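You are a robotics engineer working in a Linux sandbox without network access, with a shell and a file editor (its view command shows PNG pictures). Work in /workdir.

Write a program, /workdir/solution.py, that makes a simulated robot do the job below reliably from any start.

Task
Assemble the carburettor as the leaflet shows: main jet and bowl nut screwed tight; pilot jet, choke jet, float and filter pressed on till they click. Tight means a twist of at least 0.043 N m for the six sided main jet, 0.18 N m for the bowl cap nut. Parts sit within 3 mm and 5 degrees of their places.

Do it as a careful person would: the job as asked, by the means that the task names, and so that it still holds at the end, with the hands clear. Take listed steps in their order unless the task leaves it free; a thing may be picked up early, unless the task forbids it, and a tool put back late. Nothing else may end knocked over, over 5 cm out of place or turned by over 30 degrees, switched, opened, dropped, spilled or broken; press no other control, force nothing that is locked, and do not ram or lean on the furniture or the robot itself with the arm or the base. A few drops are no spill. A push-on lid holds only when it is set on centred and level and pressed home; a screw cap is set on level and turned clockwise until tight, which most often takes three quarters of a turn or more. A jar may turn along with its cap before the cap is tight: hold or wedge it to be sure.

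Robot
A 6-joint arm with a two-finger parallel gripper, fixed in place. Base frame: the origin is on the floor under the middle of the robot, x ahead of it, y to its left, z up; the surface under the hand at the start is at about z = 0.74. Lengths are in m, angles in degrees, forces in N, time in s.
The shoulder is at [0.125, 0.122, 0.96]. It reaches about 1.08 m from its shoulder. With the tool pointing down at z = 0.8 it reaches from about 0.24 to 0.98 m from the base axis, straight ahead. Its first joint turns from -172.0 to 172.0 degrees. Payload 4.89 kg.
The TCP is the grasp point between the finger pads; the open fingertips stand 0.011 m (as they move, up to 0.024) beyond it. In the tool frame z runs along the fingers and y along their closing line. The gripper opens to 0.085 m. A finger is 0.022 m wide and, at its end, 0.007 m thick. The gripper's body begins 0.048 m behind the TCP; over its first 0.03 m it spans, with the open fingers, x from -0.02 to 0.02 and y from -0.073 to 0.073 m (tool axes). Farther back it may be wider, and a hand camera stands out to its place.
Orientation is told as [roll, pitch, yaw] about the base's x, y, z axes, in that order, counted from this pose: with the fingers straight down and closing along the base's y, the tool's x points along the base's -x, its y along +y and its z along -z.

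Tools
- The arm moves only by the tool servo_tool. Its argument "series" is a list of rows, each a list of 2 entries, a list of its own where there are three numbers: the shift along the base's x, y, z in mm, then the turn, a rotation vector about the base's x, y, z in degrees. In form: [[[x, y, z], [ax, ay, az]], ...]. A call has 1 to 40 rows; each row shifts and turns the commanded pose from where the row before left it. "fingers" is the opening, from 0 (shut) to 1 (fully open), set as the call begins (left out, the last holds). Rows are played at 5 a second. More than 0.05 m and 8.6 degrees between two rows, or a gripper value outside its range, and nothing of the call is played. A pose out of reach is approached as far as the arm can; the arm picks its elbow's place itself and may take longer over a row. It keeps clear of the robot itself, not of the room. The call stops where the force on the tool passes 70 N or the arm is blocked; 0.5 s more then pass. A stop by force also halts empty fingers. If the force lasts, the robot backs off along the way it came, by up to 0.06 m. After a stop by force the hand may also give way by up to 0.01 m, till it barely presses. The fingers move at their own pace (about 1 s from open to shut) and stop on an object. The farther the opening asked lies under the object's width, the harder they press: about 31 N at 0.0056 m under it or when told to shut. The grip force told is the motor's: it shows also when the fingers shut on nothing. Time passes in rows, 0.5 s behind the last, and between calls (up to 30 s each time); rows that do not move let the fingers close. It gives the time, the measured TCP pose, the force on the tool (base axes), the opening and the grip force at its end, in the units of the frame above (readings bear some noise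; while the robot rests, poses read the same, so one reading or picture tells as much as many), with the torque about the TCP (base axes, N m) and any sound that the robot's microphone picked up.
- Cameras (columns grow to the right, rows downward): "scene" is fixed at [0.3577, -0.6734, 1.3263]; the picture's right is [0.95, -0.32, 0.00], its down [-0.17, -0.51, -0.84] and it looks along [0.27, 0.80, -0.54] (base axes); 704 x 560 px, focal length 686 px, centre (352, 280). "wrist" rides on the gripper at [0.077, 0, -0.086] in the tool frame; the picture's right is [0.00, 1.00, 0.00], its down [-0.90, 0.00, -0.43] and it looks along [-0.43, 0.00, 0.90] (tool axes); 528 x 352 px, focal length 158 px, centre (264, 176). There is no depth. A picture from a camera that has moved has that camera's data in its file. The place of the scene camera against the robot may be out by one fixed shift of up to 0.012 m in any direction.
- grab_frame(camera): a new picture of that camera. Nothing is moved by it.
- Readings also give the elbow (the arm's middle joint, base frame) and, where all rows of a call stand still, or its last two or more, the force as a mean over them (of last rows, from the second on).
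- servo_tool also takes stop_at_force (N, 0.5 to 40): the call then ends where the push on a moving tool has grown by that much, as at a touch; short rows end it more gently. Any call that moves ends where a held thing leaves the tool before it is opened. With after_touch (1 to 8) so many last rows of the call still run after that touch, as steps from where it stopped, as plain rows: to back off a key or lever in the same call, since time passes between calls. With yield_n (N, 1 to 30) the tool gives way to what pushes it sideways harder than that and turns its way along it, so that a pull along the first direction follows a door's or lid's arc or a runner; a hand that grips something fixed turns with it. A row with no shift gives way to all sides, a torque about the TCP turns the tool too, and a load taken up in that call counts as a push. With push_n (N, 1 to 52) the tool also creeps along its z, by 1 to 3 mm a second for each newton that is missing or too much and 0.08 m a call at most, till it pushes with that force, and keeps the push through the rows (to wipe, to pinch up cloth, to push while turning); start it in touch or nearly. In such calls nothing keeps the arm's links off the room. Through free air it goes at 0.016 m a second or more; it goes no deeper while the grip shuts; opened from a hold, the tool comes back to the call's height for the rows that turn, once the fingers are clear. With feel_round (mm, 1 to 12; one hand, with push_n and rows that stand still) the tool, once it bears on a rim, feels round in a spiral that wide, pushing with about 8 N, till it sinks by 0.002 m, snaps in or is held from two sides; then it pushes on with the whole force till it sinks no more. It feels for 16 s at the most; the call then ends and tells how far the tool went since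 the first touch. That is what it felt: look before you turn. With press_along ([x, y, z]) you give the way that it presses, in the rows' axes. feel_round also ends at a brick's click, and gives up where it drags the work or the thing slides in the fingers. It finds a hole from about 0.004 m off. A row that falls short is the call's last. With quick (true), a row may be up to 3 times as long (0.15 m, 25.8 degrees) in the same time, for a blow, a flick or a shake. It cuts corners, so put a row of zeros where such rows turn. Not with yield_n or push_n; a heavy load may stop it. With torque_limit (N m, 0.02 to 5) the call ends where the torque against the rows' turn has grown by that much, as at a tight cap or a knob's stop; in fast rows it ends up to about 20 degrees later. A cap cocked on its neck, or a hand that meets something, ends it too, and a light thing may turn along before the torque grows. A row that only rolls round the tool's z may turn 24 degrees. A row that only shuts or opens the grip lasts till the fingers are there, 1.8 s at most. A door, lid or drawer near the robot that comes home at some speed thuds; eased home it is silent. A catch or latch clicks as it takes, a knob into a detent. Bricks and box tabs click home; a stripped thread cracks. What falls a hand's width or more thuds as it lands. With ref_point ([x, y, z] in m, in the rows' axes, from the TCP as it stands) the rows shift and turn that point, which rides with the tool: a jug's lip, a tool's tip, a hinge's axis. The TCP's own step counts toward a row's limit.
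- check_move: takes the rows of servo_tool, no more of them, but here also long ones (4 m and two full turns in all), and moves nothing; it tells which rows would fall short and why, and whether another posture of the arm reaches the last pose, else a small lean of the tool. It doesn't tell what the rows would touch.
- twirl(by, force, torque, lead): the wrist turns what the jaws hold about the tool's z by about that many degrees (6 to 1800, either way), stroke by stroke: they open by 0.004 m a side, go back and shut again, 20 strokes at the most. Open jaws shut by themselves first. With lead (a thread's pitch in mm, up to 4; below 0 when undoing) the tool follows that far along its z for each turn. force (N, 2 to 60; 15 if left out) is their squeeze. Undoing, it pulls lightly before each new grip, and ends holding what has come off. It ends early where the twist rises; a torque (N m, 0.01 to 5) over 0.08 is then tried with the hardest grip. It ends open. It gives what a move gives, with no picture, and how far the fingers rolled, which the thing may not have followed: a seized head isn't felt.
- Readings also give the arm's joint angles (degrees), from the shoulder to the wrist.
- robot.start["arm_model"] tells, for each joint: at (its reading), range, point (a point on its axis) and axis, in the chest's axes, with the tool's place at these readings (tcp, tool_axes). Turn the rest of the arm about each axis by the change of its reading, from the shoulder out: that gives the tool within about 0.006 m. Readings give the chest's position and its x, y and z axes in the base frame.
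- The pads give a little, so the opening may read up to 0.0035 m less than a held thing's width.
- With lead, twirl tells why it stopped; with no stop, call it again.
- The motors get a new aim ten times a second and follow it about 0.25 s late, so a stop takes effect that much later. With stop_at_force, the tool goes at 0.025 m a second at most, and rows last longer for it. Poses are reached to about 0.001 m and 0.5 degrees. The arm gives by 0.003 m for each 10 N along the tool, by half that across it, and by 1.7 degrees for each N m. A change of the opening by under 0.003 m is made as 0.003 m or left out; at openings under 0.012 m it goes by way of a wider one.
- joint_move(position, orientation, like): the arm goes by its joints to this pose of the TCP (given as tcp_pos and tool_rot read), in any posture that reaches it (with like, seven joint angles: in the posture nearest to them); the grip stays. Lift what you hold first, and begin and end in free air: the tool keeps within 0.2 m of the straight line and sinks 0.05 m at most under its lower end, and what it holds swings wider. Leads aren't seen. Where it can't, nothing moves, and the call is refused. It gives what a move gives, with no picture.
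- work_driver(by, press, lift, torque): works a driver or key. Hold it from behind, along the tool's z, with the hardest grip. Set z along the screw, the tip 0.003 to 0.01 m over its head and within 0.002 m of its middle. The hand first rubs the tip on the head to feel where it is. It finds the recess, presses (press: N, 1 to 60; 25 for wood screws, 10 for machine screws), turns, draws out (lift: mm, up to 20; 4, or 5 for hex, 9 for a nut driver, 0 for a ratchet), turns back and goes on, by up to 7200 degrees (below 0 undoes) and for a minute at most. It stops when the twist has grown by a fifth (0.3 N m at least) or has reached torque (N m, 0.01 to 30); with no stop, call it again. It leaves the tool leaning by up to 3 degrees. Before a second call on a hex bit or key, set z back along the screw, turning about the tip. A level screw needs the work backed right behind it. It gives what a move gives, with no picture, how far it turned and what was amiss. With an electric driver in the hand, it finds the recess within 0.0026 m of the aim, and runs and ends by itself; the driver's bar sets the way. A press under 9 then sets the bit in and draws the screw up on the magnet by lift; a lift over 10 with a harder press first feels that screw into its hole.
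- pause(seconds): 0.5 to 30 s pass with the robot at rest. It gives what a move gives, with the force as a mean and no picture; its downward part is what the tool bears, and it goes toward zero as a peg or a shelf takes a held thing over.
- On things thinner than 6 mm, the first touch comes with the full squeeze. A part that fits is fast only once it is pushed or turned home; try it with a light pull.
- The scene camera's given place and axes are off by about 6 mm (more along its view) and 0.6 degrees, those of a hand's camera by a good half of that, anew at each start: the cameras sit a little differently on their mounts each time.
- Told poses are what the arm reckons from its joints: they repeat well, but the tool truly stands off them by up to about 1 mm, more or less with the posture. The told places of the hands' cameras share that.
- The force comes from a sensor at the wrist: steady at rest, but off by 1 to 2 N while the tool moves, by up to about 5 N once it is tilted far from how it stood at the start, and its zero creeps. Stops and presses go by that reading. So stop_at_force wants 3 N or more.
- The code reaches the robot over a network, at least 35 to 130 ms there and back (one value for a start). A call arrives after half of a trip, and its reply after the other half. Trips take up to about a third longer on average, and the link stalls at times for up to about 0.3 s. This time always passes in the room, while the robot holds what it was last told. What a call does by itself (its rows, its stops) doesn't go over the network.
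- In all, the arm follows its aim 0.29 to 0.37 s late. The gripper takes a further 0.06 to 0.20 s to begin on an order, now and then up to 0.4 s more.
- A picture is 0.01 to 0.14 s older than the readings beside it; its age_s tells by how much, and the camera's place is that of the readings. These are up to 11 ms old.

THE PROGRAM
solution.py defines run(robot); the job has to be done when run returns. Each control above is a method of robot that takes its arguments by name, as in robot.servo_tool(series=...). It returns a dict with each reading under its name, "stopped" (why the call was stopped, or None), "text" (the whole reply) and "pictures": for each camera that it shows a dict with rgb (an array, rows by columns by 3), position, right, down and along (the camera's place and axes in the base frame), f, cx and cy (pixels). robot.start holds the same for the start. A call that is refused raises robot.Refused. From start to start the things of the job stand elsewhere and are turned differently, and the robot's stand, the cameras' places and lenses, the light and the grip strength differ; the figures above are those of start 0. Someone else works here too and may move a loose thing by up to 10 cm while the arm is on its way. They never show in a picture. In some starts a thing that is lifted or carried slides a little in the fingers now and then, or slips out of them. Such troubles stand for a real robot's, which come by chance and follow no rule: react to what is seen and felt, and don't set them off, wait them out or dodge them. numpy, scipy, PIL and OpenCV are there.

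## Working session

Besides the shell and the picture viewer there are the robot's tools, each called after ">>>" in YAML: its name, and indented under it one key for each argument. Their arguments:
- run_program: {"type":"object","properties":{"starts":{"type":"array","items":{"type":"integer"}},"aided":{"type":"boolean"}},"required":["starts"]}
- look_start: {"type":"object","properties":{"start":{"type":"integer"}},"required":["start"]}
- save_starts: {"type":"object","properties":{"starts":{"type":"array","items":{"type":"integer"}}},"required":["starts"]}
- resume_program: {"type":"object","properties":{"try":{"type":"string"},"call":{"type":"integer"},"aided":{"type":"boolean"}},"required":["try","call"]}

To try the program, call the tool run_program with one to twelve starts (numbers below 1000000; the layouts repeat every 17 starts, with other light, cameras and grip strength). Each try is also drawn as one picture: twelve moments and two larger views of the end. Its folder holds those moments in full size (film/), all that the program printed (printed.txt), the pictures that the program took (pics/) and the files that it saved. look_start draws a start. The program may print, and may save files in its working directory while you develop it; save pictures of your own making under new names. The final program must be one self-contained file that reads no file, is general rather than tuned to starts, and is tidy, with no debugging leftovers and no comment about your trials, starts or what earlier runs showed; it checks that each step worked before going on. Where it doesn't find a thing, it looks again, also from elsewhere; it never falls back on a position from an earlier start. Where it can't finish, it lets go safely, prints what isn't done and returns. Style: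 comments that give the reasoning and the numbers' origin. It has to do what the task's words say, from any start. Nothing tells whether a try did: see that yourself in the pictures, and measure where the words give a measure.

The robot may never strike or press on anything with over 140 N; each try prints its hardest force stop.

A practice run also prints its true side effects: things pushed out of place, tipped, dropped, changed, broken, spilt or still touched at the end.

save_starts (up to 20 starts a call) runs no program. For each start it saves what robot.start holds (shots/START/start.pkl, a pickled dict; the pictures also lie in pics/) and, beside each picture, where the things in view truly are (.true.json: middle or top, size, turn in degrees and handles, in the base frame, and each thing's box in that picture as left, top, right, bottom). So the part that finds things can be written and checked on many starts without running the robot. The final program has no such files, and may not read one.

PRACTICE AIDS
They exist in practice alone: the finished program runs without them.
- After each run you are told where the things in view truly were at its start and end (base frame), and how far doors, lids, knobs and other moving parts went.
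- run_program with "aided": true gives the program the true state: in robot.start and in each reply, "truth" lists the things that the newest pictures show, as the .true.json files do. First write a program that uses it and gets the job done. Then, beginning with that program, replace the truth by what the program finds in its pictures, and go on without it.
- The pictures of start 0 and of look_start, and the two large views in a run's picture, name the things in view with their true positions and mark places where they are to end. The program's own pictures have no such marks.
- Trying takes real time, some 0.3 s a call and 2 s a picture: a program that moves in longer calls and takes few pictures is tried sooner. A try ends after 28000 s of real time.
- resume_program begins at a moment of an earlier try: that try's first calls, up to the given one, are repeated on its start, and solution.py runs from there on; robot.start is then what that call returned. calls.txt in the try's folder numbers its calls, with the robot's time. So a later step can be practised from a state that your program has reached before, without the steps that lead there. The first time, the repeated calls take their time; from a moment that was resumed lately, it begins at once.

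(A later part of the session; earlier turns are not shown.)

```bash
cd /workdir && cat src/a_geom.py src/b_models.py src/c_arm.py src/d_hand.py
```

```text
from contextlib import suppress
from functools import cache
from itertools import islice, product
from typing import NamedTuple

import cv2
import numpy as np
from scipy import ndimage
from scipy.spatial import ConvexHull, cKDTree
from scipy.spatial.transform import Rotation

# ---------------------------------------------------------------------------
# Poses: 4 x 4 matrices, lengths in mm, angles in degrees.
# ---------------------------------------------------------------------------

def shift(x=0.0, y=0.0, z=0.0):
    T = np.eye(4)
    T[:3, 3] = x, y, z
    return T


def turn(x=0.0, y=0.0, z=0.0):
    """Rotation by the rotation vector (x, y, z)."""
    T = np.eye(4)
    T[:3, :3] = Rotation.from_rotvec([x, y, z], degrees=True).as_matrix()
    return T


def twist(v):
    """Pose from six numbers: a shift and a rotation vector."""
    return shift(*v[:3]) @ turn(*v[3:6])


def rotvec(T):
    return Rotation.from_matrix(T[:3, :3]).as_rotvec(degrees=True)


def inv(T):
    out = np.eye(4)
    out[:3, :3] = T[:3, :3].T
    out[:3, 3] = -T[:3, :3].T @ T[:3, 3]
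    return out


def apply(T, points):
    return np.asarray(points, float) @ T[:3, :3].T + T[:3, 3]


def heading(v):
    return np.degrees(np.arctan2(v[1], v[0]))


def wrap(angle, period=360.0):
    return (angle + period / 2) % period - period / 2


def norm(v):
    return np.linalg.norm(v, axis=-1)


# ---------------------------------------------------------------------------
# Shapes: every thing is a union of convex solids, each with a colour.
# ---------------------------------------------------------------------------

def box(x0, x1, y0, y1, z0, z1):
    return np.array([(x, y, z) for x in (x0, x1) for y in (y0, y1) for z in (z0, z1)], float)


def lathe(profile, x=0.0, y=0.0, sides=24):
    """Corners of an upright round (or six-sided) solid; profile is [(radius, z), ...]."""
    a = np.arange(sides) * 2 * np.pi / sides
    return np.vstack([np.c_[x + r * np.cos(a), y + r * np.sin(a), np.full(sides, z)]
                      for r, z in profile])


def rod(r, z0, z1, x=0.0, y=0.0, sides=24):
    return lathe([(r, z0), (r, z1)], x, y, sides)


def outline(hx, hy, r, steps=5):
    """Corners of a rectangle with half sides hx, hy and corner radius r."""
    a = np.linspace(0, np.pi / 2, steps)
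    quarter = np.c_[hx - r + r * np.cos(a), hy - r + r * np.sin(a)]
    return np.vstack([quarter, quarter[::-1] * (-1, 1), -quarter, quarter[::-1] * (1, -1)])


def slab(corners, z0, z1):
    return np.vstack([np.c_[corners, np.full(len(corners), z)] for z in (z0, z1)])


def ring(outer, inner, z0, z1):
    """A flat ring between two outlines, cut into convex pieces."""
    return [slab(np.array([outer[i - 1], outer[i], inner[i], inner[i - 1]]), z0, z1)
            for i in range(len(outer))]


class Shape:
    """Solids [(colour, corners), ...] with sample points along their edges."""

    def __init__(self, solids, spacing=1.0):
        self.solids, self.spacing = solids, spacing
        self.corners = np.vstack([c for _, c in solids])
        self.middle = (self.corners.min(0) + self.corners.max(0)) / 2
        self.radius = norm(self.corners - self.middle).max()
        stops = np.cumsum([len(c) for _, c in solids])
        self.spans = [slice(stop - len(c), stop) for stop, (_, c) in zip(stops, solids)]
        self.centres = np.array([c.mean(0) for _, c in solids])
        planes, ends, normals, base = [], [], [], 0
        for _, corners in solids:
            hull = ConvexHull(corners)
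            planes.append(np.unique(hull.equations.round(5), axis=0))
            for i, (simplex, neighbours) in enumerate(zip(hull.simplices, hull.neighbors)):
                for m, j in enumerate(neighbours):
                    n1, n2 = hull.equations[i, :3], hull.equations[j, :3]
                    if j > i and n1 @ n2 < 0.9999:
                        ends.append(base + np.delete(simplex, m))
                        normals.append((n1, n2))
            base += len(corners)
        self.first_plane = np.cumsum([0] + [len(p) for p in planes[:-1]])
        self.planes = np.vstack(planes)
        ends = np.array(ends)
        length = norm(self.corners[ends[:, 1]] - self.corners[ends[:, 0]])
        count = np.maximum(np.round(length / spacing), 1).astype(int)
        edge = np.repeat(np.arange(len(ends)), count)
        part = np.concatenate([(np.arange(n) + 0.5) / n for n in count])
        a, b = self.corners[ends[edge, 0]], self.corners[ends[edge, 1]]
        points = a + part[:, None] * (b - a)
        n1, n2 = np.array(normals)[edge].transpose(1, 0, 2)
        # A seam where two solids meet flush shows no edge.
        sharp = (n1 * n2).sum(1) < 0.8
        covered = (self.contains(points + 0.03 * n1 - 0.03 * n2)
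                   | self.contains(points + 0.03 * n2 - 0.03 * n1))
        real = ~(sharp & covered & ~self.contains(points + 0.03 * (n1 + n2)))
        self.points, self.n1, self.n2, self.sharp = points[real], n1[real], n2[real], sharp[real]
        self.tangents = ((b - a) / length[edge, None])[real]

    def back_to_front(self, eye):
        return np.argsort(self.centres @ (eye - self.middle))

    def distances(self, points):
        """Signed distance of the points to each solid (too small beside its corners)."""
        return np.maximum.reduceat(points @ self.planes[:, :3].T + self.planes[:, 3],
                                   self.first_plane, axis=1)

    def contains(self, points):
        return self.distances(points).min(1) < 0

    def skin(self, spacing):
        """Points spread over the outer faces."""
        points = []
        for _, corners in self.solids:
            for a, b, c in corners[ConvexHull(corners).simplices]:
                n = int(max(norm(np.array([b - a, c - a, c - b]))) / spacing) + 1
                u, v = np.mgrid[:n + 1, :n + 1].reshape(2, -1, 1) / n
                points.append((a + u * (b - a) + v * (c - a))[(u + v)[:, 0] < 1.001])
        points = np.vstack(points)
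        points = points[np.unique((points / spacing).round(), axis=0, return_index=True)[1]]
        return np.vstack([self.corners, points[self.distances(points).min(1) > -0.2]])

    def hides(self, points, eye):
        """Which points are hidden from the eye by one of the solids."""
        rays = eye - points
        rays /= norm(rays)[:, None]
        # The ray starts 0.4 mm out, and the solids are shrunk by 0.03 mm, so that
        # an edge isn't hidden by its own faces.
        height = (points + 0.4 * rays) @ self.planes[:, :3].T + self.planes[:, 3] + 0.03
        slope = rays @ self.planes[:, :3].T
        cross = -height / np.where(np.abs(slope) < 1e-9, 1e-9, slope)
        entering = slope <= -1e-9
        enter = np.maximum.reduceat(np.where(entering, cross, 0.0), self.first_plane, axis=1)
        leave = np.minimum.reduceat(np.where(entering, 1e9, cross), self.first_plane, axis=1)
        return (np.maximum(enter, 0) < leave).any(1)

    def seen_edges(self, eye):
        """Indices of the edge samples that show from the eye (in the shape's frame)."""
        rays = eye - self.points
        front1, front2 = (rays * self.n1).sum(1) > 0, (rays * self.n2).sum(1) > 0
        index = np.flatnonzero((front1 != front2) | (front1 & self.sharp))
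        return index[~self.hides(self.points[index], eye)]


# ---------------------------------------------------------------------------
# The things. Sizes are measured from camera pictures, to about 0.2 mm.
# A part's z runs along its axis as assembled, from its lower end up.
# ---------------------------------------------------------------------------

TABLE = 740.0  # as told; measured anew from the body


def along_y(corners, z):
    return apply(shift(z=z) @ turn(x=-90), corners)


def along_x(corners, y, z):
    return apply(shift(y=y, z=z) @ turn(y=90), corners)


def body_solids():
    """Origin on the table under the tower; x points to the forks and the leaflet."""
    solids = [('red', box(-49.7, 49.7, -64.8, 64.8, 0, 6)),
              ('grey', rod(24, 6, 12, sides=32)),
              ('grey', rod(19, 12, 50, sides=32)),
              ('grey', slab(outline(33.1, 29.1, 6), 75, 80)),
              ('grey', slab(outline(29.6, 25.6, 3.1), 80, 84)),
              ('grey', box(-22, 22, -20, 20, 60, 75)),
              ('grey', box(19.2, 33.2, -57.5, -20, 68, 73)),
              ('brass', rod(2.55, 73, 85.5, 26.1, -50.5)),
              ('grey', along_y(rod(24.1, 33, 54.3, sides=40), 51.8)),
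              ('grey', along_y(lathe([(17.4, 27), (24.1, 33)], sides=40), 51.8)),
              ('grey', along_y(rod(20, -30, 30, sides=40), 51.8)),
              ('grey', along_y(rod(17.4, -51.6, -30, sides=40), 51.8)),
              ('brass', along_x(rod(7, -39.3, -34.6), 0, 44)),
              ('black', along_x(rod(3.5, -34.6, -26), 0, 44)),
              ('grey', along_x(rod(4.7, -26, -10), 0, 44))]
    solids += [('steel', rod(5.5, 6, 10, x, y, 6)) for x in (-39.2, 39.2) for y in (-54.1, 54.1)]
    # Choke socket, pilot socket, tower and needle seat, each with its dark bore.
    for colour, x, y, r, bore, top in (('grey', -21, -13, 6, 3.4, 93), ('grey', -21, 13, 5.25, 2.55, 92.7),
                                       ('grey', 0, 0, 7, 4.8, 118), ('brass', 16, 0, 5, 2.85, 92)):
        solids += [(colour, rod(r, 84, top, x, y)), ('black', rod(bore, top - 1, top + 0.1, x, y))]
    for y in (-17, 17):
        solids += [('grey', box(x0, x1, y - 1.9, y + 1.9, z0, z1)) for x0, x1, z0, z1 in
                   ((20.5, 28.5, 84, 98.9), (20.5, 22.65, 98.9, 104.4), (26.35, 28.5, 98.9, 104.4))]
    return solids


def float_solids():
    """Two black lobes, joined by a brass plate to the steel hinge pin."""
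    solids = []
    for side in (-1, 1):
        middle = (side * 15.85, -5.35)
        solids.append(('black', np.vstack([slab(outline(6.45, 15.15, 2, 3) + middle, 1.2, 17.4),
                                           slab(outline(5.25, 13.95, 1, 3) + middle, 0, 18.6)])))
    return solids + [('steel', along_x(rod(1.5, -20, 20, sides=16), 17.6, 12.2)),
                     ('brass', box(-12.3, 12.3, 4.7, 17.6, 11.7, 12.7))]


def circle(r):
    return rod(r, 0, 1)[:24, :2]


SHAPES = {name: Shape(solids, spacing) for name, spacing, solids in (
    ('body', 1.5, body_solids()),
    ('choke jet', 0.8, [('steel', lathe([(2.1, 0), (2.6, 0.5), (2.6, 8.2)])), ('green', rod(4.9, 8.2, 19))]),
    ('pilot jet', 0.8, [('brass', lathe([(1.35, 0), (1.85, 0.5), (1.85, 8)])), ('brass', rod(3.9, 8, 19))]),
    ('needle', 0.8, [('pink', lathe([(1, 0), (2.2, 3)])), ('steel', lathe([(2.5, 3), (2.5, 15.1), (2.1, 15.5)]))]),
    ('tube', 0.8, [('brass', rod(3.4, 0, 26)), ('brass', rod(5.5, 26, 32)), ('brass', rod(2.6, 31, 32.1))]),
    ('main jet', 0.8, [('brass', lathe([(2.1, 0), (2.5, 0.4), (2.5, 4.7)])),
                       ('brass', apply(turn(z=30), rod(5.15, 4.7, 12.6, sides=6)))]),
    ('float', 1.0, float_solids()),
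    ('gasket', 1.5, [('orange', c) for c in ring(outline(30.1, 34, 7), outline(26.1, 30, 3), 0, 1.5)]),
    ('bowl', 1.5, [('grey', c) for c in ring(outline(29.1, 33.2, 6.2, 3), outline(26.3, 30.4, 3.4, 3), 0, 28.5)]
     + [('grey', slab(outline(29.1, 33.2, 6.2, 3), 28.5, 31)), ('black', rod(7.2, 30, 31.1)),
        ('black', slab(outline(26.4, 30.5, 3.4, 3), 28.4, 29)), ('black', rod(7.2, 28.2, 28.4))]),
    ('washer', 1.0, [('red', c) for c in ring(circle(12.1), circle(7.35), 0, 2)]),
    ('nut', 1.0, [('brass', apply(turn(z=30), lathe([(12.7, 0), (12.7, 21.1), (11.3, 23)], sides=6))),
                  ('brass', rod(7.1, -0.1, 1))]),
    ('filter', 1.0, [('black', rod(6.3, 0, 15.2)), ('white', rod(3, 42, 52)),
                     ('cream', lathe([(9, 15.2), (11, 17.2), (11, 40), (9, 42)]))]),
    ('jet block', 4.0, [('wood', box(-70, 70, -50, 50, 0, 10)), ('wood', box(43, 47, 9, 41, 10, 17))]),
    ('ribbed board', 3.0, [('wood', box(-45, 45, -20, 20, 0, 6)), ('wood', box(-45, 45, -16, -8, 6, 14)),
                           ('wood', box(-45, 45, 8, 16, 6, 14))]),
    ('peg block', 3.0, [('wood', box(-25, 25, -25, 25, 0, 10)), ('wood', rod(2.5, 10, 17))]),
    ('fuse block', 4.0, [('pine', box(-65, 65, -55, 55, 0, 16)), ('pine', box(-48, 48, -38, 38, 16, 24))]),
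    ('leaflet', 8.0, [('white', np.array([(x, y, z) for x, z in ((0, 0), (193, 0), (193, 265))
                                          for y in (-210, 210)], float))]),
)}
SHAPES['other leaflet'] = SHAPES['leaflet']


# ---------------------------------------------------------------------------
# The arm.
# ---------------------------------------------------------------------------

DOWN = np.diag([-1.0, 1.0, -1.0, 1.0])   # tool axes at roll, pitch, yaw = 0
FULL_OPENING = 85.0
ROW_SHIFT, ROW_TURN, ROWS = 45.0, 8.2, 40  # just under servo_tool's limits
STILL = [[0.0, 0.0, 0.0], [0.0, 0.0, 0.0]]


class Trouble(Exception):
    """A step didn't work out; the message says what was seen or felt."""


class Slipped(Trouble):
    """The held part has left the fingers."""


class Missing(Trouble):
    """The part was let go at its seat, but isn't in it."""


class Lost(Trouble):
    """The part is nowhere to be seen."""


def raised(T, by):
    return shift(z=by) @ T


def fingertip(opening):
    """How far the fingertips stand beyond the TCP: they swing on 57 mm links."""
    return np.sqrt(57.15 ** 2 - (opening / 2 - 6.3) ** 2) - 32.8


def lean_and_yaw(T):
    """Splits an orientation into a yaw about the vertical and a lean away from it."""
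    axis = np.cross((0, 0, -1), T[:3, 2])
    lean = axis / max(norm(axis), 1e-9) * np.degrees(np.arctan2(norm(axis), -T[2, 2]))
    return lean, heading((turn(*-lean) @ T @ DOWN)[:3, 0])


class Arm:
    """Moves the tool by poses. `aim` is the commanded pose, `pose` the measured one."""

    def __init__(self, robot):
        self.robot = robot
        self.opening = FULL_OPENING
        self.clicks = 0
        self.read(robot.start)
        self.aim = self.pose
        model = robot.start['arm_model']
        chest = np.array(robot.start['chest position']) * 1000
        point, axis = chest + np.array(model['point']) * 1000, np.array(model['axis'])

        def across(a, b):
            return norm(np.cross(point[a] - point[b], axis[1]))

        self.base = point[0]
        self.upper_arm, self.forearm = across(1, 3), across(3, 4)
        self.side_offset = (point[6] - point[0]) @ axis[1]
        self.wrist_link = (point[5] - point[6]) @ axis[5]
        self.hand_length = (chest + np.array(model['tcp']) * 1000 - point[5]) @ axis[6]

    def read(self, reply):
        self.pose = shift(*np.array(reply['tcp_pos']) * 1000)
        self.pose[:3, :3] = (Rotation.from_euler('xyz', reply['tool_rot'], degrees=True).as_matrix()
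                             @ DOWN[:3, :3])
        self.width = reply['gripper_width'] * 1000
        self.force = np.array(reply['contact_force'])
        self.clicks += 'snap' in str(reply.get('heard'))
        self.reply = reply
        return reply

    def posture(self, T):
        """First joint, last joint, stretch (0 to 1) and the wrist's centres for a tool pose."""
        wrist = T[:3, 3] - self.hand_length * T[:3, 2]
        out = wrist - self.base
        swing = heading(out) - np.degrees(np.arcsin(min(self.side_offset / norm(out[:2]), 1)))
        side = turn(z=swing)[:3, 1]
        link = np.cross(side, T[:3, 2])
        link /= norm(link)
        roll = np.degrees(np.arctan2(np.cross(link, T[:3, 0]) @ T[:3, 2], link @ T[:3, 0]))
        knee = wrist + self.wrist_link * link
        forearm_end = knee - self.side_offset * side
        stretch = norm(forearm_end - self.base) / (self.upper_arm + self.forearm)
        return swing, roll, stretch, np.array([wrist, knee, forearm_end])

    def between(self, A, B, step=ROW_SHIFT):
        """Poses on the straight way from A to B, yawing round the way that the last joint allows."""
        (lean_a, yaw_a), (lean_b, yaw_b) = lean_and_yaw(A), lean_and_yaw(B)
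        change = np.subtract(self.posture(B)[:2], self.posture(A)[:2])
        by_joints = change[0] - change[1]
        yaw = by_joints + wrap(yaw_b - yaw_a - by_joints)
        way, lean = B[:3, 3] - A[:3, 3], lean_b - lean_a
        n = int(max(norm(way) / step, (abs(yaw) + norm(lean)) / ROW_TURN)) + 1
        return [shift(*A[:3, 3] + s * way) @ turn(*lean_a + s * lean) @ turn(z=yaw_a + s * yaw) @ DOWN
                for s in np.arange(1, n + 1) / n]

    def rows(self, poses):
        return [[(B[:3, 3] - A[:3, 3]).tolist(), rotvec(B @ inv(A)).tolist()]
                for A, B in zip([self.aim] + poses, poses)]

    def servo(self, rows, **options):
        return self.read(self.robot.servo_tool(series=rows, fingers=self.opening / FULL_OPENING, **options))

    def lag(self, T):
        """How much farther the tool is from T than the arm's give under its load explains."""
        return max(norm((T - self.pose)[:3, 3]), norm(rotvec(T @ inv(self.pose)))) - 0.6 * norm(self.force)

    def move(self, *stops, step=ROW_SHIFT, rest=1, **options):
        """Goes through the stops in straight lines. Returns why it was stopped, or None."""
        poses = []
        for A, B in zip((self.aim,) + stops, stops):
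            poses += self.between(A, B, step)
        poses += [poses[-1]] * rest
        for i in range(0, len(poses), ROWS):
            part = poses[i:i + ROWS]
            stopped = self.servo(self.rows(part), **options)['stopped']
            # After a long swing, the arm may need a moment more. What is left then is rounding.
            late = not stopped and self.lag(part[-1]) > 2
            if late:
                stopped = self.servo([STILL] * 5)['stopped'] or self.lag(part[-1]) > 6 and 'the arm fell short'
                log('LAG', inv(part[-1]) @ self.pose, self.force, stopped)  # DEV
            self.aim = self.pose if stopped or late else part[-1]
            if stopped and 'left the tool' in stopped:
                raise Slipped('it slipped out of the fingers')
            if stopped:
                return stopped
        return None

    def lower(self, z, force, step):
        """Goes straight down to the height z in steps of that length, or till it pushes with that force."""
        return self.move(raised(self.aim, z - self.aim[2, 3]), step=step, stop_at_force=force)

    def grip(self, opening):
        self.opening = opening
        return self.servo([STILL])

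    def settle(self, T):
        """Takes out what the pose is off by. The arm's aim goes in steps of 1 mm and 0.5 degrees."""
        for _ in range(2):
            self.aim = self.pose
            if np.abs(T - self.pose)[:3, 3].max() < 0.55 and norm(rotvec(T @ inv(self.pose))) < 0.6:
                break
            self.move(T, rest=2)
        self.aim = self.pose

    def point(self, T, tip):
        """Settles at T, then leans the tool by up to 1.5 degrees till the tip (a point in the tool's
        frame) stands over its place to 0.2 mm: finer than a shift can do."""
        self.settle(T)
        for _ in range(3):
            lever = self.pose[:3, :3] @ tip
            miss = (apply(T, tip) - apply(self.pose, tip)) * (1, 1, 0)
            lean = np.degrees(np.cross(lever * (0, 0, 1), miss)) / lever[2] ** 2
            if norm(miss) < 0.2 or norm(lean) < 0.3 or norm(rotvec(turn(*lean) @ self.pose @ inv(T))) > 1.5:
                break
            self.move(shift(*self.aim[:3, 3]) @ turn(*lean) @ shift(*-self.aim[:3, 3]) @ self.aim, rest=2)


# ---------------------------------------------------------------------------
# Room for the hand.
# ---------------------------------------------------------------------------

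def hand_boxes(opening):
    """Boxes round the hand in the tool frame: (x0, x1, y0, y1, z0, z1, wanted gap).

    With a pair of openings, they hold the fingers all the way between the two.
    """
    face, wide = np.min(opening) / 2, np.max(opening) / 2
    tip, short = fingertip(2 * face), fingertip(2 * wide)
    finger = [(-11, 11, face, wide + 7, short - 38, tip, 0.0),               # pad
              (-7.5, 7.5, face, wide + 13.5, short - 40, tip - 6, 0.0),      # its backing
              (-14, 14, face, wide + 32, short - 66, tip - 39, 1.0),         # knuckle
              (-20, 20, 0, max(wide + 32, 62), -100, tip - 62, 2.0)]         # links
    return np.array(finger + [(x0, x1, -y1, -y0, z0, z1, gap) for x0, x1, y0, y1, z0, z1, gap in finger]
                    + [(-40, 40, -40, 40, -200, -75, 3.0),               # gripper body and flange
                       (-56, -35, -18, 18, -122, -84, 3.0),              # its plug
                       (35, 75, -10, 10, -132, -100, 3.0),               # camera stalk
                       (70, 88, -14, 14, -118, -84, 3.0),                # camera
                       (65, 99, -14, 14, -108, -88, 3.0)], float)


WRIST_RADIUS = 85.0   # holds each wrist joint's housing, with a gap

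# Spacing of the points that stand for a thing, and the gap to keep from it.
# The leaflet stands loose and is placed least exactly.
OBSTACLES = {'leaflet': (9.0, 12.0), 'other leaflet': (9.0, 12.0),
             'fuse block': (6.0, 5.0), 'jet block': (4.0, 1.0),
             'ribbed board': (3.0, 1.0), 'peg block': (3.0, 1.0), 'bowl': (3.0, 0.5), 'body': (2.5, 0.0)}
SKINS = {name: shape.skin(OBSTACLES.get(name, (2.0,))[0]) for name, shape in SHAPES.items()}


class Room:
    """Tells the room round the hand (mm, 15 at most) among things at the given poses.

    A plan keeps a reserve from the arm's limits, for what a last look may change in it.
    """

    def __init__(self, arm, table, poses, failed=(), reserve=6):
        self.arm, self.table, self.failed, self.reserve = arm, table, failed, reserve
        self.clouds = [apply(pose, SKINS[name]) for name, pose in poses.items()]
        self.gaps = [OBSTACLES.get(name, (0, 0.5))[1] for name in poses]
        self.middles = np.array([apply(pose, SHAPES[name].middle) for name, pose in poses.items()]).reshape(-1, 3)
        self.radii = np.array([SHAPES[name].radius for name in poses])

    def __call__(self, T, opening, load=None, floor=np.inf):
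        """`load`: corners of a held part in the tool frame. `floor`: a level that the fingers may touch."""
        _, roll, stretch, joints = self.arm.posture(T)
        # The last joint ends near 170 degrees; nearer than 194 mm the wrist meets the arm's own stand.
        if min(168 - abs(roll), 500 * (0.982 - stretch), norm(joints[:, :2] - self.arm.base[:2]).min() - 194) < self.reserve:
            return -99.0
        boxes = hand_boxes(opening)
        if load is not None:
            boxes = np.vstack([boxes, np.r_[np.c_[load.min(0), load.max(0)].ravel(), 0]])
        middle, half = (boxes[:, 1:6:2] + boxes[:, 0:6:2]) / 2, (boxes[:, 1:6:2] - boxes[:, 0:6:2]) / 2
        bottom = apply(T, middle)[:, 2] - half @ np.abs(T[2, :3]) - boxes[:, 6]
        grazing = (boxes[:, 6] == 0) & (bottom > floor - 1)

        def distances(points):
            out = np.abs(points[:, None] - middle) - half
            excused = np.outer(points @ T[2, :3] + T[2, 3] < floor + 0.8, grazing)
            return (norm(np.maximum(out, 0)) + np.minimum(out.max(2), 0) - boxes[:, 6] + 15 * excused).min(1)

        least = min(15.0, bottom[~grazing].min() - self.table, joints[:, 2].min() - WRIST_RADIUS - self.table)
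        low, high = (middle - half).min(0) - 27, (middle + half).max(0) + 27
        near_hand = distances(apply(inv(T), self.middles)) < self.radii + 27
        for cloud, gap, centre, radius, near in zip(self.clouds, self.gaps, self.middles, self.radii, near_hand):
            for joint in joints[norm(joints - centre) < radius + WRIST_RADIUS + 27]:
                least = min(least, norm(cloud - joint).min() - gap - WRIST_RADIUS)
            if near:
                local = apply(inv(T), cloud)
                local = local[((local > low) & (local < high)).all(1)]
                if len(local):
                    least = min(least, distances(local).min() - gap)
        return least

    def from_above(self, T, opening, wanted=15.0, floor=np.inf, aside=(0, 0)):
        """The least room on the way down to T; gives up where it's less than `wanted`.

        The way is straight, or begins `aside` and slants in between the heights of 40 and 6 mm.
        """
        least = self(T, opening, floor=floor)
        for height in (8, 20, 40, 70, 110):
            if least < wanted:
                break
            least = min(least, self(shift(*ramp(height, 6, 40) * np.array(aside), height) @ T, opening, floor=floor))
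        # A pose that has failed before comes last.
        for U in self.failed:
            if norm((T - U)[:3, 3]) < 6 and norm(rotvec(T @ inv(U))) < 20:
                least = min(least, 0.4 * min(least, 2))
        return least
```

```bash
cd /workdir && cat src/g_world.py src/j_dev.py
```

```text
# ---------------------------------------------------------------------------
# Looking round and getting about.
# ---------------------------------------------------------------------------

CONVINCING = 0.33  # a thing that is there has a likeness of 0.4 to 0.8, most others under 0.3
CLEAR = 40.0       # the hand passes over all loose things, of which the tallest is the tube (32 mm)
BOARDS = ('fuse block', 'jet block', 'peg block', 'ribbed board')
ALIKE = ('pilot jet', 'main jet')


def aimed(target, yaw, lean, distance):
    """The tool pose whose camera has the target in the middle of its picture, from this distance."""
    camera, along = np.array([77.0, 0, -86]), np.array([-0.43, 0, 0.9])
    return shift(*target) @ turn(z=yaw) @ turn(y=lean) @ DOWN @ shift(*-camera - distance * along)


class World:
    """Where the things are believed to be, and the looks and moves that keep that up to date."""

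    def __init__(self, arm):
        self.arm, self.camera = arm, Camera()
        self.table, self.bench = TABLE, None
        self.poses = {}
        self.fitted = set()
        self.leads = {}        # other places where a thing may be
        self.origins = {}      # where each part that has been in the hand was first taken
        self.first_views = []  # the bench as it was before that
        self.used = []         # places where a part has been laid down
        # What has gone wrong with the part in work:
        self.misses = []       # places where the fingers shut on nothing, or found no room
        self.failed = []       # tool poses from which it could not be taken
        self.leniency = 0.0    # how much less likeness will do, after searches in vain

    @property
    def body(self):
        return self.poses['body']

    def others(self, *without):
        return [(SHAPES[name], pose) for name, pose in self.poses.items() if name not in without]

    def room(self, *without):
        poses = {name: T for name, T in self.poses.items() if name not in without}
        return Room(self.arm, self.table, poses, self.failed)

    def foot(self, name, pose=None):
        """The point of the table under a thing's middle."""
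        return np.r_[apply(self.poses[name] if pose is None else pose, SHAPES[name].middle)[:2], self.table]

    def free_spots(self, name, near):
        """Points of the bench round the body with room for a part, the roomiest and nearest first."""
        x, y = np.mgrid[-200:61:20, -320:321:20]
        spots = apply(self.body, np.c_[x.ravel(), y.ravel(), np.zeros(x.size)])
        clutter = np.vstack([apply(T, SKINS[n])[:, :2] for n, T in self.poses.items() if n != name])
        gap = np.minimum(cKDTree(clutter).query(spots[:, :2])[0], inside(self.bench[1], spots) - 25)
        gap -= SHAPES[name].radius
        merit, found = np.minimum(gap, 50) - 0.04 * norm(spots - near), []
        merit -= 10 * sum(norm(spots - spot) < 30 for spot in self.used)
        for k in np.argsort(-merit):
            if gap[k] > 8 and all(norm(spots[k] - spot) > 45 for spot in found):
                found.append(spots[k])
        return found[:6]

    def look(self):
        picture = self.arm.robot.grab_frame(camera='wrist')['pictures']['wrist']
        return View(picture, self.camera, (self.arm.pose, self.arm.width))

    def ways(self, start, end):
        """Lists of corners from one pose to another, the most direct and lowest first."""
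        def lifted(T, height):
            poses = (raised(T, z) for z in np.linspace(max(height - T[2, 3], 0), 0, 8))
            return next((U for U in poses if self.arm.posture(U)[2] < 0.97), T)

        middle = shift(*(start + end)[:3, 3] / 2) @ turn(z=heading(end[:3, 3])) @ DOWN
        upright = shift(*end[:3, 3]) @ turn(z=lean_and_yaw(end)[1]) @ DOWN
        back = shift(*-150 * self.body[:3, 0])
        for between in ([], [middle], [upright], [back @ middle, back @ end], [back @ start, back @ upright]):
            for height in (0, 60, 90, 130, 170, 220, 280, 340):
                yield [lifted(T, self.table + height) for T in (start, *between, end)]

    def travel(self, goal, load=None):
        """Up, across and down to the goal, no higher than it takes to keep 8 mm from everything.

        Nearer than that, the hand goes slowly and stops at a touch. With a load, it goes at 0.12 m
        a second: a part that slips out then falls near by.
        """
        arm, room = self.arm, Room(self.arm, self.table + CLEAR - 12, self.poses, reserve=0)
        opening = arm.opening, arm.width
        above = next((T for T in (raised(goal, z) for z in range(0, 200, 8)) if room(T, opening, load) >= 8), goal)
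        for way in self.ways(arm.aim, above):
            poses = way[:1] + [T for A, B in zip(way, way[1:]) for T in arm.between(A, B, 15)]
            if all(room(T, opening, load) >= 8 for T in poses[::-1]):
                # The arm lags behind its aim, so it rests for two rows at each corner, lest that be cut.
                corners = [T for T in way if min(np.abs(T - U).max() for U in (arm.aim, above)) > 0.01]
                step = ROW_SHIFT if load is None else 24
                if (arm.move(*[T for T in corners for _ in range(3)], above, step=step, rest=2)
                        or above[2, 3] > goal[2, 3] and arm.lower(goal[2, 3], 6, 5)):
                    raise Trouble('the hand met something on its way')
                return
        raise Trouble('there is no free way for the hand')

    def look_from(self, poses):
        """Pictures from those of the poses that leave room, raised if need be."""
        views, room = [], self.room()
        self.arm.opening = FULL_OPENING
        for pose in poses:
            for T in (raised(pose, height) for height in (0, 30, 70)):
                if room(T, FULL_OPENING) >= 10:
                    self.travel(T)
                    views.append(self.look())
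                    break
        return views

    def find_body(self):
        """Finds the body, the leaflets, and how the wrist camera truly sits."""
        def best(view, centre, reach):
            # The body looks much the same from behind, but it is set up to face the robot.
            found = [(score, T) for score, T in find([view], 'body', centre, reach) if T[:2, 0] @ T[:2, 3] > 0]
            return found[0][1] if found and found[0][0] > 0.25 else None

        def overview(T):
            # At 320 mm the fingertips pass over the leaflets, which are 265 mm tall.
            high = raised(self.arm.aim, max(self.table + 320 - self.arm.aim[2, 3], 0))
            self.arm.move(high, T @ shift(z=320) @ DOWN, rest=2)
            return self.look()

        def guesses():
            yield best(View(self.arm.robot.start['pictures']['scene'], Camera()), np.array([600, 0, TABLE]), 700)
            for swing in (0, -40, 40, -80, 80):
                place = turn(z=swing) @ shift(620, 0, TABLE)
                yield best(overview(place), place[:3, 3], 350)

        for guess in guesses():
            view = None if guess is None else overview(guess)
            body = view and best(view, guess[:3, 3], 80)
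            if body is not None:
                self.poses = {'body': body}
                self.find_leaflets([view])
                # Views that differ in yaw and lean tell the camera's place apart from the body's.
                views = self.look_from(body @ aimed((0, 0, 85), yaw, lean, 190) for yaw, lean in
                                       ((-90, 0), (-60, -25), (0, 20), (0, -20), (60, -25), (90, 0)))
                body = refine(views, SHAPES['body'], body, (4, 4, 1, 0, 0, 2), (10, 6, 3, 2, 1), calibrate=True)
                body = refine(views, SHAPES['body'], body, (2, 2, 2, 0, 0, 1), (1, 0, 0, 0), calibrate=True)
                if len(views) > 3 and likeness(views, SHAPES['body'], body) > CONVINCING:
                    self.poses['body'], self.table = body, body[2, 3]
                    return [view] + views
                self.camera.correction = np.eye(4)
        raise Trouble('the carburettor body was not found')

    def find_leaflets(self, views):
        poses = sorted(find_leaflets(views, self.body), key=lambda T: norm((T - self.body)[:3, 3]))
        self.poses.update(zip(('leaflet', 'other leaflet'), poses))

    def sweep(self, yaw=0):
        """Pictures of the whole bench from about 240 mm up: 1.5 mm a pixel, which shows the needle."""
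        front = [shift(-100, y, 165) @ turn(z=yaw) for y in (300, 100, -100, -300)]
        back = [shift(60, y, 160) @ turn(y=-15) @ turn(z=yaw) for y in (-300, -100, 100, 300)]
        return self.look_from(self.body @ T @ DOWN for T in front + back)

    def survey(self):
        """Finds all things, the large ones first, as they hide and mimic the small ones."""
        close = self.find_body()
        wide = self.sweep()
        self.find_leaflets(wide + close[:1])
        self.bench = find_bench(wide + close[:1], self.body)
        by_size = ('fuse block', 'jet block', 'bowl', 'peg block', 'gasket', 'float', 'filter', 'washer', 'nut',
                   'choke jet', 'tube', *ALIKE, 'needle')
        self.first_views = wide + close
        self.take_stock(self.first_views, by_size)
        missing = [name for name in by_size + ('ribbed board',) if name not in self.poses]
        if missing:
            self.take_stock(self.sweep(70) + wide, missing)
        # The jet block's rib hardly shows, but the washer lies on it.
        if 'jet block' in self.poses and 'washer' in self.poses:
            if apply(inv(self.poses['jet block']), self.foot('washer'))[0] < 0:
                self.poses['jet block'] = self.poses['jet block'] @ turn(z=180)

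    def take_stock(self, views, names, fallen=False, centre=None, reach=480):
        """Looks for these things in the views. Notes the likeliest pose of each, and other leads."""
        centre = self.body[:3, 3] if centre is None else centre
        alike = {}
        for name in names:
            others = self.others(*names[names.index(name):], *alike)
            found = self.weigh(name, find(views, name, centre, reach, others, self.bench, 10, fallen), others)
            self.leads[name] = []
            for score, pose in found:
                point = self.foot(name, pose)
                if score > CONVINCING - 0.07 - self.leniency and all(norm(point - lead) > 10 for lead in self.leads[name]):
                    self.leads[name].append(point)
            found = [candidate for candidate in found if candidate[0] > CONVINCING]
            if name in ALIKE and set(ALIKE) <= set(names):
                alike[name] = found
                if len(alike) == 2:
                    self.share_out(alike)
                    alike = {}
            elif found:
                self.poses[name] = found[0][1]
                # The gasket hides much of its board, but is set out squarely on it.
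                if name == 'gasket' and self.poses[name][2, 3] > self.table + 13 and 'ribbed board' not in self.poses:
                    self.poses['ribbed board'] = raised(self.poses[name], -14)

    def weigh(self, name, found, others):
        """Marks down unlikely candidates: one that would stick in the body's foot, an untouched part that
        doesn't rest as parts are set out, and for a fallen one, whatever looked like it before it fell
        (such as the corner of a board)."""
        shape, weighed = SHAPES[name], []
        for score, pose in found:
            if pose[2, 3] < self.table + 40:
                depth = -SHAPES['body'].distances(apply(inv(self.body) @ pose, shape.corners)).min()
                score -= 0.05 * np.clip(depth - 1.2, 0, 3)
            if name not in self.origins:
                score -= 0.08 * (abs(pose[2, 2] - RESTS[name][0][0][2, 2]) > 0.5)
            elif score > 0.2 and norm(self.foot(name, pose) - self.origins[name]) > shape.radius + 8:
                before = best_views(self.first_views, apply(pose, shape.middle), shape.radius, others)
                score -= max((likeness(before, shape, pose, others) or 0) - 0.2, 0)
            weighed.append((score, pose))
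        return sorted(weighed, key=lambda f: -f[0])

    def share_out(self, found):
        """The two brass jets look alike: each gets the place that suits the pair best."""
        (one, ones), (other, others) = found.items()
        pairs = [(a + b, A, B) for a, A in ones + [(0, None)] for b, B in others + [(0, None)]
                 if A is None or B is None or norm(self.foot(one, A) - self.foot(other, B)) > 8]
        _, A, B = max(pairs, key=lambda pair: pair[0])
        self.poses.update({name: T for name, T in ((one, A), (other, B)) if T is not None})

    def look_at(self, target, distances, clear=lambda eye: True):
        """Two pictures of a point, from as near as there is room and from different sides."""
        room, views = self.room(), []
        for _ in range(2):
            swing, roll = self.arm.posture(self.arm.aim)[:2]
            rolls = sorted(range(-150, 151, 30), key=lambda r: abs(r - np.clip(roll, -100, 100)))
            for T in (aimed(target, swing - r, lean, distance)
                      for distance in distances for lean in (0, -15, 15) for r in rolls):
                eye = apply(T, (77, 0, -86))
                if (all(norm(eye - view.eye) > 0.5 * distances[0] for view in views)
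                        and room.from_above(T, FULL_OPENING, 10) >= 10 and clear(eye)):
                    views += self.look_from([T])
                    break
        return views

    def look_closely(self, point, name, distances=(150, 185, 230, 290)):
        """Pictures of the place on the table where a thing is thought to be, unhidden if that can be."""
        target, others = point + (0, 0, BLOTS[name][2]), self.others(name)
        rim = target + rod(min(SHAPES[name].radius, 20), 0, 0, sides=6)[:6]
        for share in (0.1, 0.6, 1.1):
            views = self.look_at(target, distances, lambda eye: hidden(rim, eye, others).mean() < share)
            if views:
                break
        return views

    def recognise(self, name, point, wanted):
        """Looks closely whether the part is at this place with the wanted likeness. Returns the views if it is."""
        rivals = [n for n in ALIKE if n != name and n not in self.fitted] if name in ALIKE else []
        rivals_here = [n for n in rivals if n in self.poses and norm(self.foot(n) - point) < 7]
        others = self.others(name, *rivals_here)
        if norm(point - self.body[:3, 3]) < 35:
            views = self.look_from(self.body @ aimed((0, 0, 90), yaw, 0, 170) for yaw in (-135, -45, 45, 135))
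            found, wanted = find_on_body(views, name, self.body, others), min(wanted, 0.35)
        else:
            views = self.look_closely(point, name)
            found = find(views, name, point, SHAPES[name].radius + 12, others, self.bench, 3, True)
        found = self.weigh(name, found, others)
        log('  see', name, [round(float(f[0]), 2) for f in found[:4]])  # DEV
        if not found:
            return None
        score, pose = polish(views, name, found[0][1], others)
        if score < (0.62 if name in self.origins else 0.4):
            # The best candidate for each way of resting.
            starts = {tuple(T[2, :3].round(1)): T for _, T in found[::-1]}
            free_score, free = leaning(views, name, list(starts.values()), self.table, others)
            askew = max(norm(free[2, :3] - pose[2, :3]) / 0.12, abs(underside(name, free) - underside(name, pose)) / 2)
            if askew > 1 and free_score > max(score + 0.06, 0.42):
                log('  leaning', score, free_score, free)  # DEV
                score, pose = free_score, free
        if self.weigh(name, [(score, pose)], others)[0][0] < wanted:
            return None
        pose = right_way_up(views, name, pose, others)
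        for rival in rivals:
            better = find(views, rival, self.foot(name, pose), 6, self.others(name, rival), self.bench, 1, True)
            log('  rival', [round(float(f[0]), 2) for f in better[:2]])  # DEV
            if better and better[0][0] > score + 0.02:
                self.poses[rival] = better[0][1]
                return None
        self.poses[name] = pose
        return views

    def locate(self, name, last_seen=None):
        """Finds a part for grasping: where it was, else round there, else anywhere on the bench.

        The wider the search has been, and the more often in vain, the less likeness is asked.
        """
        if last_seen is None and name in self.poses:
            last_seen = self.foot(name)
        for stage, wanted in enumerate((0.44, 0.42, 0.4, 0.37, CONVINCING, CONVINCING)):
            fallen = name in self.origins or stage > 3
            if stage in (1, 2) and last_seen is not None:
                views = self.look_closely(last_seen, name, (220, 290) if stage == 1 else (290, 350))
                self.take_stock(views, [name], fallen, last_seen, 130 * stage)
            elif stage > 2:
                self.take_stock(self.sweep(70 * (stage - 4)), [name], fallen)
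            leads = [self.foot(name)] if name in self.poses else []
            leads += [p for p in self.leads.pop(name, [])[:3] if all(norm(p - lead) > 10 for lead in leads)]
            if stage in (2, 5) and name in self.origins:
                leads.append(self.body[:3, 3])
            for point in leads:
                self.poses.pop(name, None)
                # Where it could not be taken three times, something else looks like it.
                if sum(norm(point - miss) < 5 for miss in self.misses) < 3:
                    views = self.recognise(name, point, wanted - self.leniency)
                    if views:
                        self.check_neighbours(views, name)
                        return views
        self.leniency += 0.05
        raise Lost('it was not found on the bench')

    def check_neighbours(self, views, name):
        """Someone may have moved a thing: those that these views show to be gone are looked for anew."""
        for other in [n for n in self.poses if n in PARTS + BOARDS and n != name and n not in self.fitted]:
            shape, pose, point = SHAPES[other], self.poses[other], self.foot(other)
            near = [view for view in best_views(views, point + (0, 0, 10), shape.radius, self.others(other))
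                    if view.lookup(view.open, apply(pose, shape.corners)).all()]
            if (near and norm(point - self.foot(name)) < 220
                    and (likeness(near, shape, pose, self.others(other)) or 1) < 0.12):
                log('  gone?', other)  # DEV
                wider = views + self.look_closely(point, other, (250, 320))
                # A part that isn't found again here is looked for when its turn comes.
                if other in PARTS:
                    del self.poses[other]
                self.take_stock(wider, [other], other in PARTS, point, 130)


DEV = {}  # DEV
TRUE_NAMES = {'needle': 'float needle', 'tube': 'emulsion tube', 'gasket': 'bowl gasket', 'bowl': 'drilled float bowl', 'washer': 'fibre washer', 'main jet': 'six sided main jet', 'float': 'twin float', 'nut': 'bowl cap nut', 'filter': 'fuel filter'}  # DEV
def _show(a):  # DEV
    if isinstance(a, np.ndarray) and a.shape == (4, 4): return '<%s|%s>' % (_show(a[:3, 3]), _show(rotvec(a)))  # DEV
    if isinstance(a, np.ndarray): return ','.join('%.1f' % x for x in a.ravel())  # DEV
    if isinstance(a, (float, np.floating)): return '%.2f' % a  # DEV
    if isinstance(a, str) and a.startswith('stopped in'): return a.split(':')[1][:22]  # DEV
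    return str(a)  # DEV
def log(*a):  # DEV
    if 'job' in DEV: open('log.txt', 'a').write('%4.0f p%d ' % (DEV['job'].arm.reply['time'], DEV.get('pics', 0)) + ' '.join(map(_show, a)) + '\n')  # DEV
def _told(self, name, pose=None):  # DEV
    pose = self.poses[name] if pose is None else pose  # DEV
    tr = DEV.get('truth') or []  # DEV
    for t in tr['things'] if isinstance(tr, dict) else tr:  # DEV
        if t['name'] == TRUE_NAMES.get(name, name): return 'TRUE ' + _show(np.array(t['centre']) * 1000 - apply(pose, SHAPES[name].middle)) + ' tilt %s' % t['tilt']  # DEV
    return ''  # DEV
World.told = _told  # DEV
def _look(self):  # DEV
    import pickle  # DEV
    r = self.arm.robot.grab_frame(camera='wrist'); DEV['truth'] = r.get('truth'); DEV['pics'] = DEV.get('pics', 0) + 1  # DEV
    job = DEV['job']; p = dict(r['pictures']['wrist']); p['rgb'] = cv2.imencode('.png', np.asarray(p['rgb']))[1]  # DEV
    pickle.dump(dict(time=self.arm.reply['time'], pic=p, hand=(self.arm.pose, self.arm.width), held=job.held, poses=self.poses, fitted=self.fitted, corr=self.camera.correction, bench=self.bench, origins=self.origins, truth=r.get('truth')), open('looks.pkl', 'ab'))  # DEV
    return View(r['pictures']['wrist'], self.camera, (self.arm.pose, self.arm.width))  # DEV
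World.look = _look  # DEV
_run = run  # DEV
def run(robot):  # DEV
    if robot.start['time'] < 1: return _run(robot)  # DEV
    import pickle  # DEV
    name = open('/workdir/dev/resume.txt').read().split()[0]  # DEV
    robot.start['arm_model'] = pickle.load(open('/workdir/shots/%d/start.pkl' % (int(name.split('start')[1]) % 17), 'rb'))['arm_model']  # DEV
    f, L = open('/workdir/runs/%s/looks.pkl' % name, 'rb'), []  # DEV
    try:  # DEV
        while True: L.append(pickle.load(f))  # DEV
    except EOFError: pass  # DEV
    if 'time' not in L[0]:  # DEV
        for d, t in zip(L, [float(l.split()[1]) for l in open('/workdir/runs/%s/calls.txt' % name) if 'grab_frame' in l]): d['time'] = t  # DEV
    d = ([d for d in L if d['time'] <= robot.start['time'] + 0.5] or L[:1])[-1]  # DEV
    def survey(w):  # DEV
        w.poses, w.fitted, w.camera.correction, w.bench, w.table = d['poses'], d['fitted'], d['corr'], d['bench'], d['bench'][0]  # DEV
        w.arm.opening = w.arm.width  # DEV
        w.first_views = [View(dict(x['pic'], rgb=cv2.imdecode(x['pic']['rgb'], 1)), w.camera, x['hand']) for x in L[:15]]; w.origins = d.get('origins', {})  # DEV
        if 'experiment' in globals(): experiment(DEV['job'])  # DEV
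    World.survey = survey  # DEV
    _install = Job.install  # DEV
    Job.install = lambda job, n: None if n in job.world.fitted else _install(job, n)  # DEV
    _run(robot)  # DEV
def say(job, *a):  # DEV
    r = job.arm.reply; print(' '.join(map(_show, a)), 'w%.1f g%.0f F%s' % (job.arm.width, r['grasp_force'], _show(job.arm.force)), _show(r['stopped'] or ''), r.get('heard') or '')  # DEV
def true_of(job, name):  # DEV
    job.world.look(); tr = DEV.get('truth') or []  # DEV
    return next((t for t in (tr['things'] if isinstance(tr, dict) else tr) if t['name'] == TRUE_NAMES.get(name, name)), None)  # DEV
```

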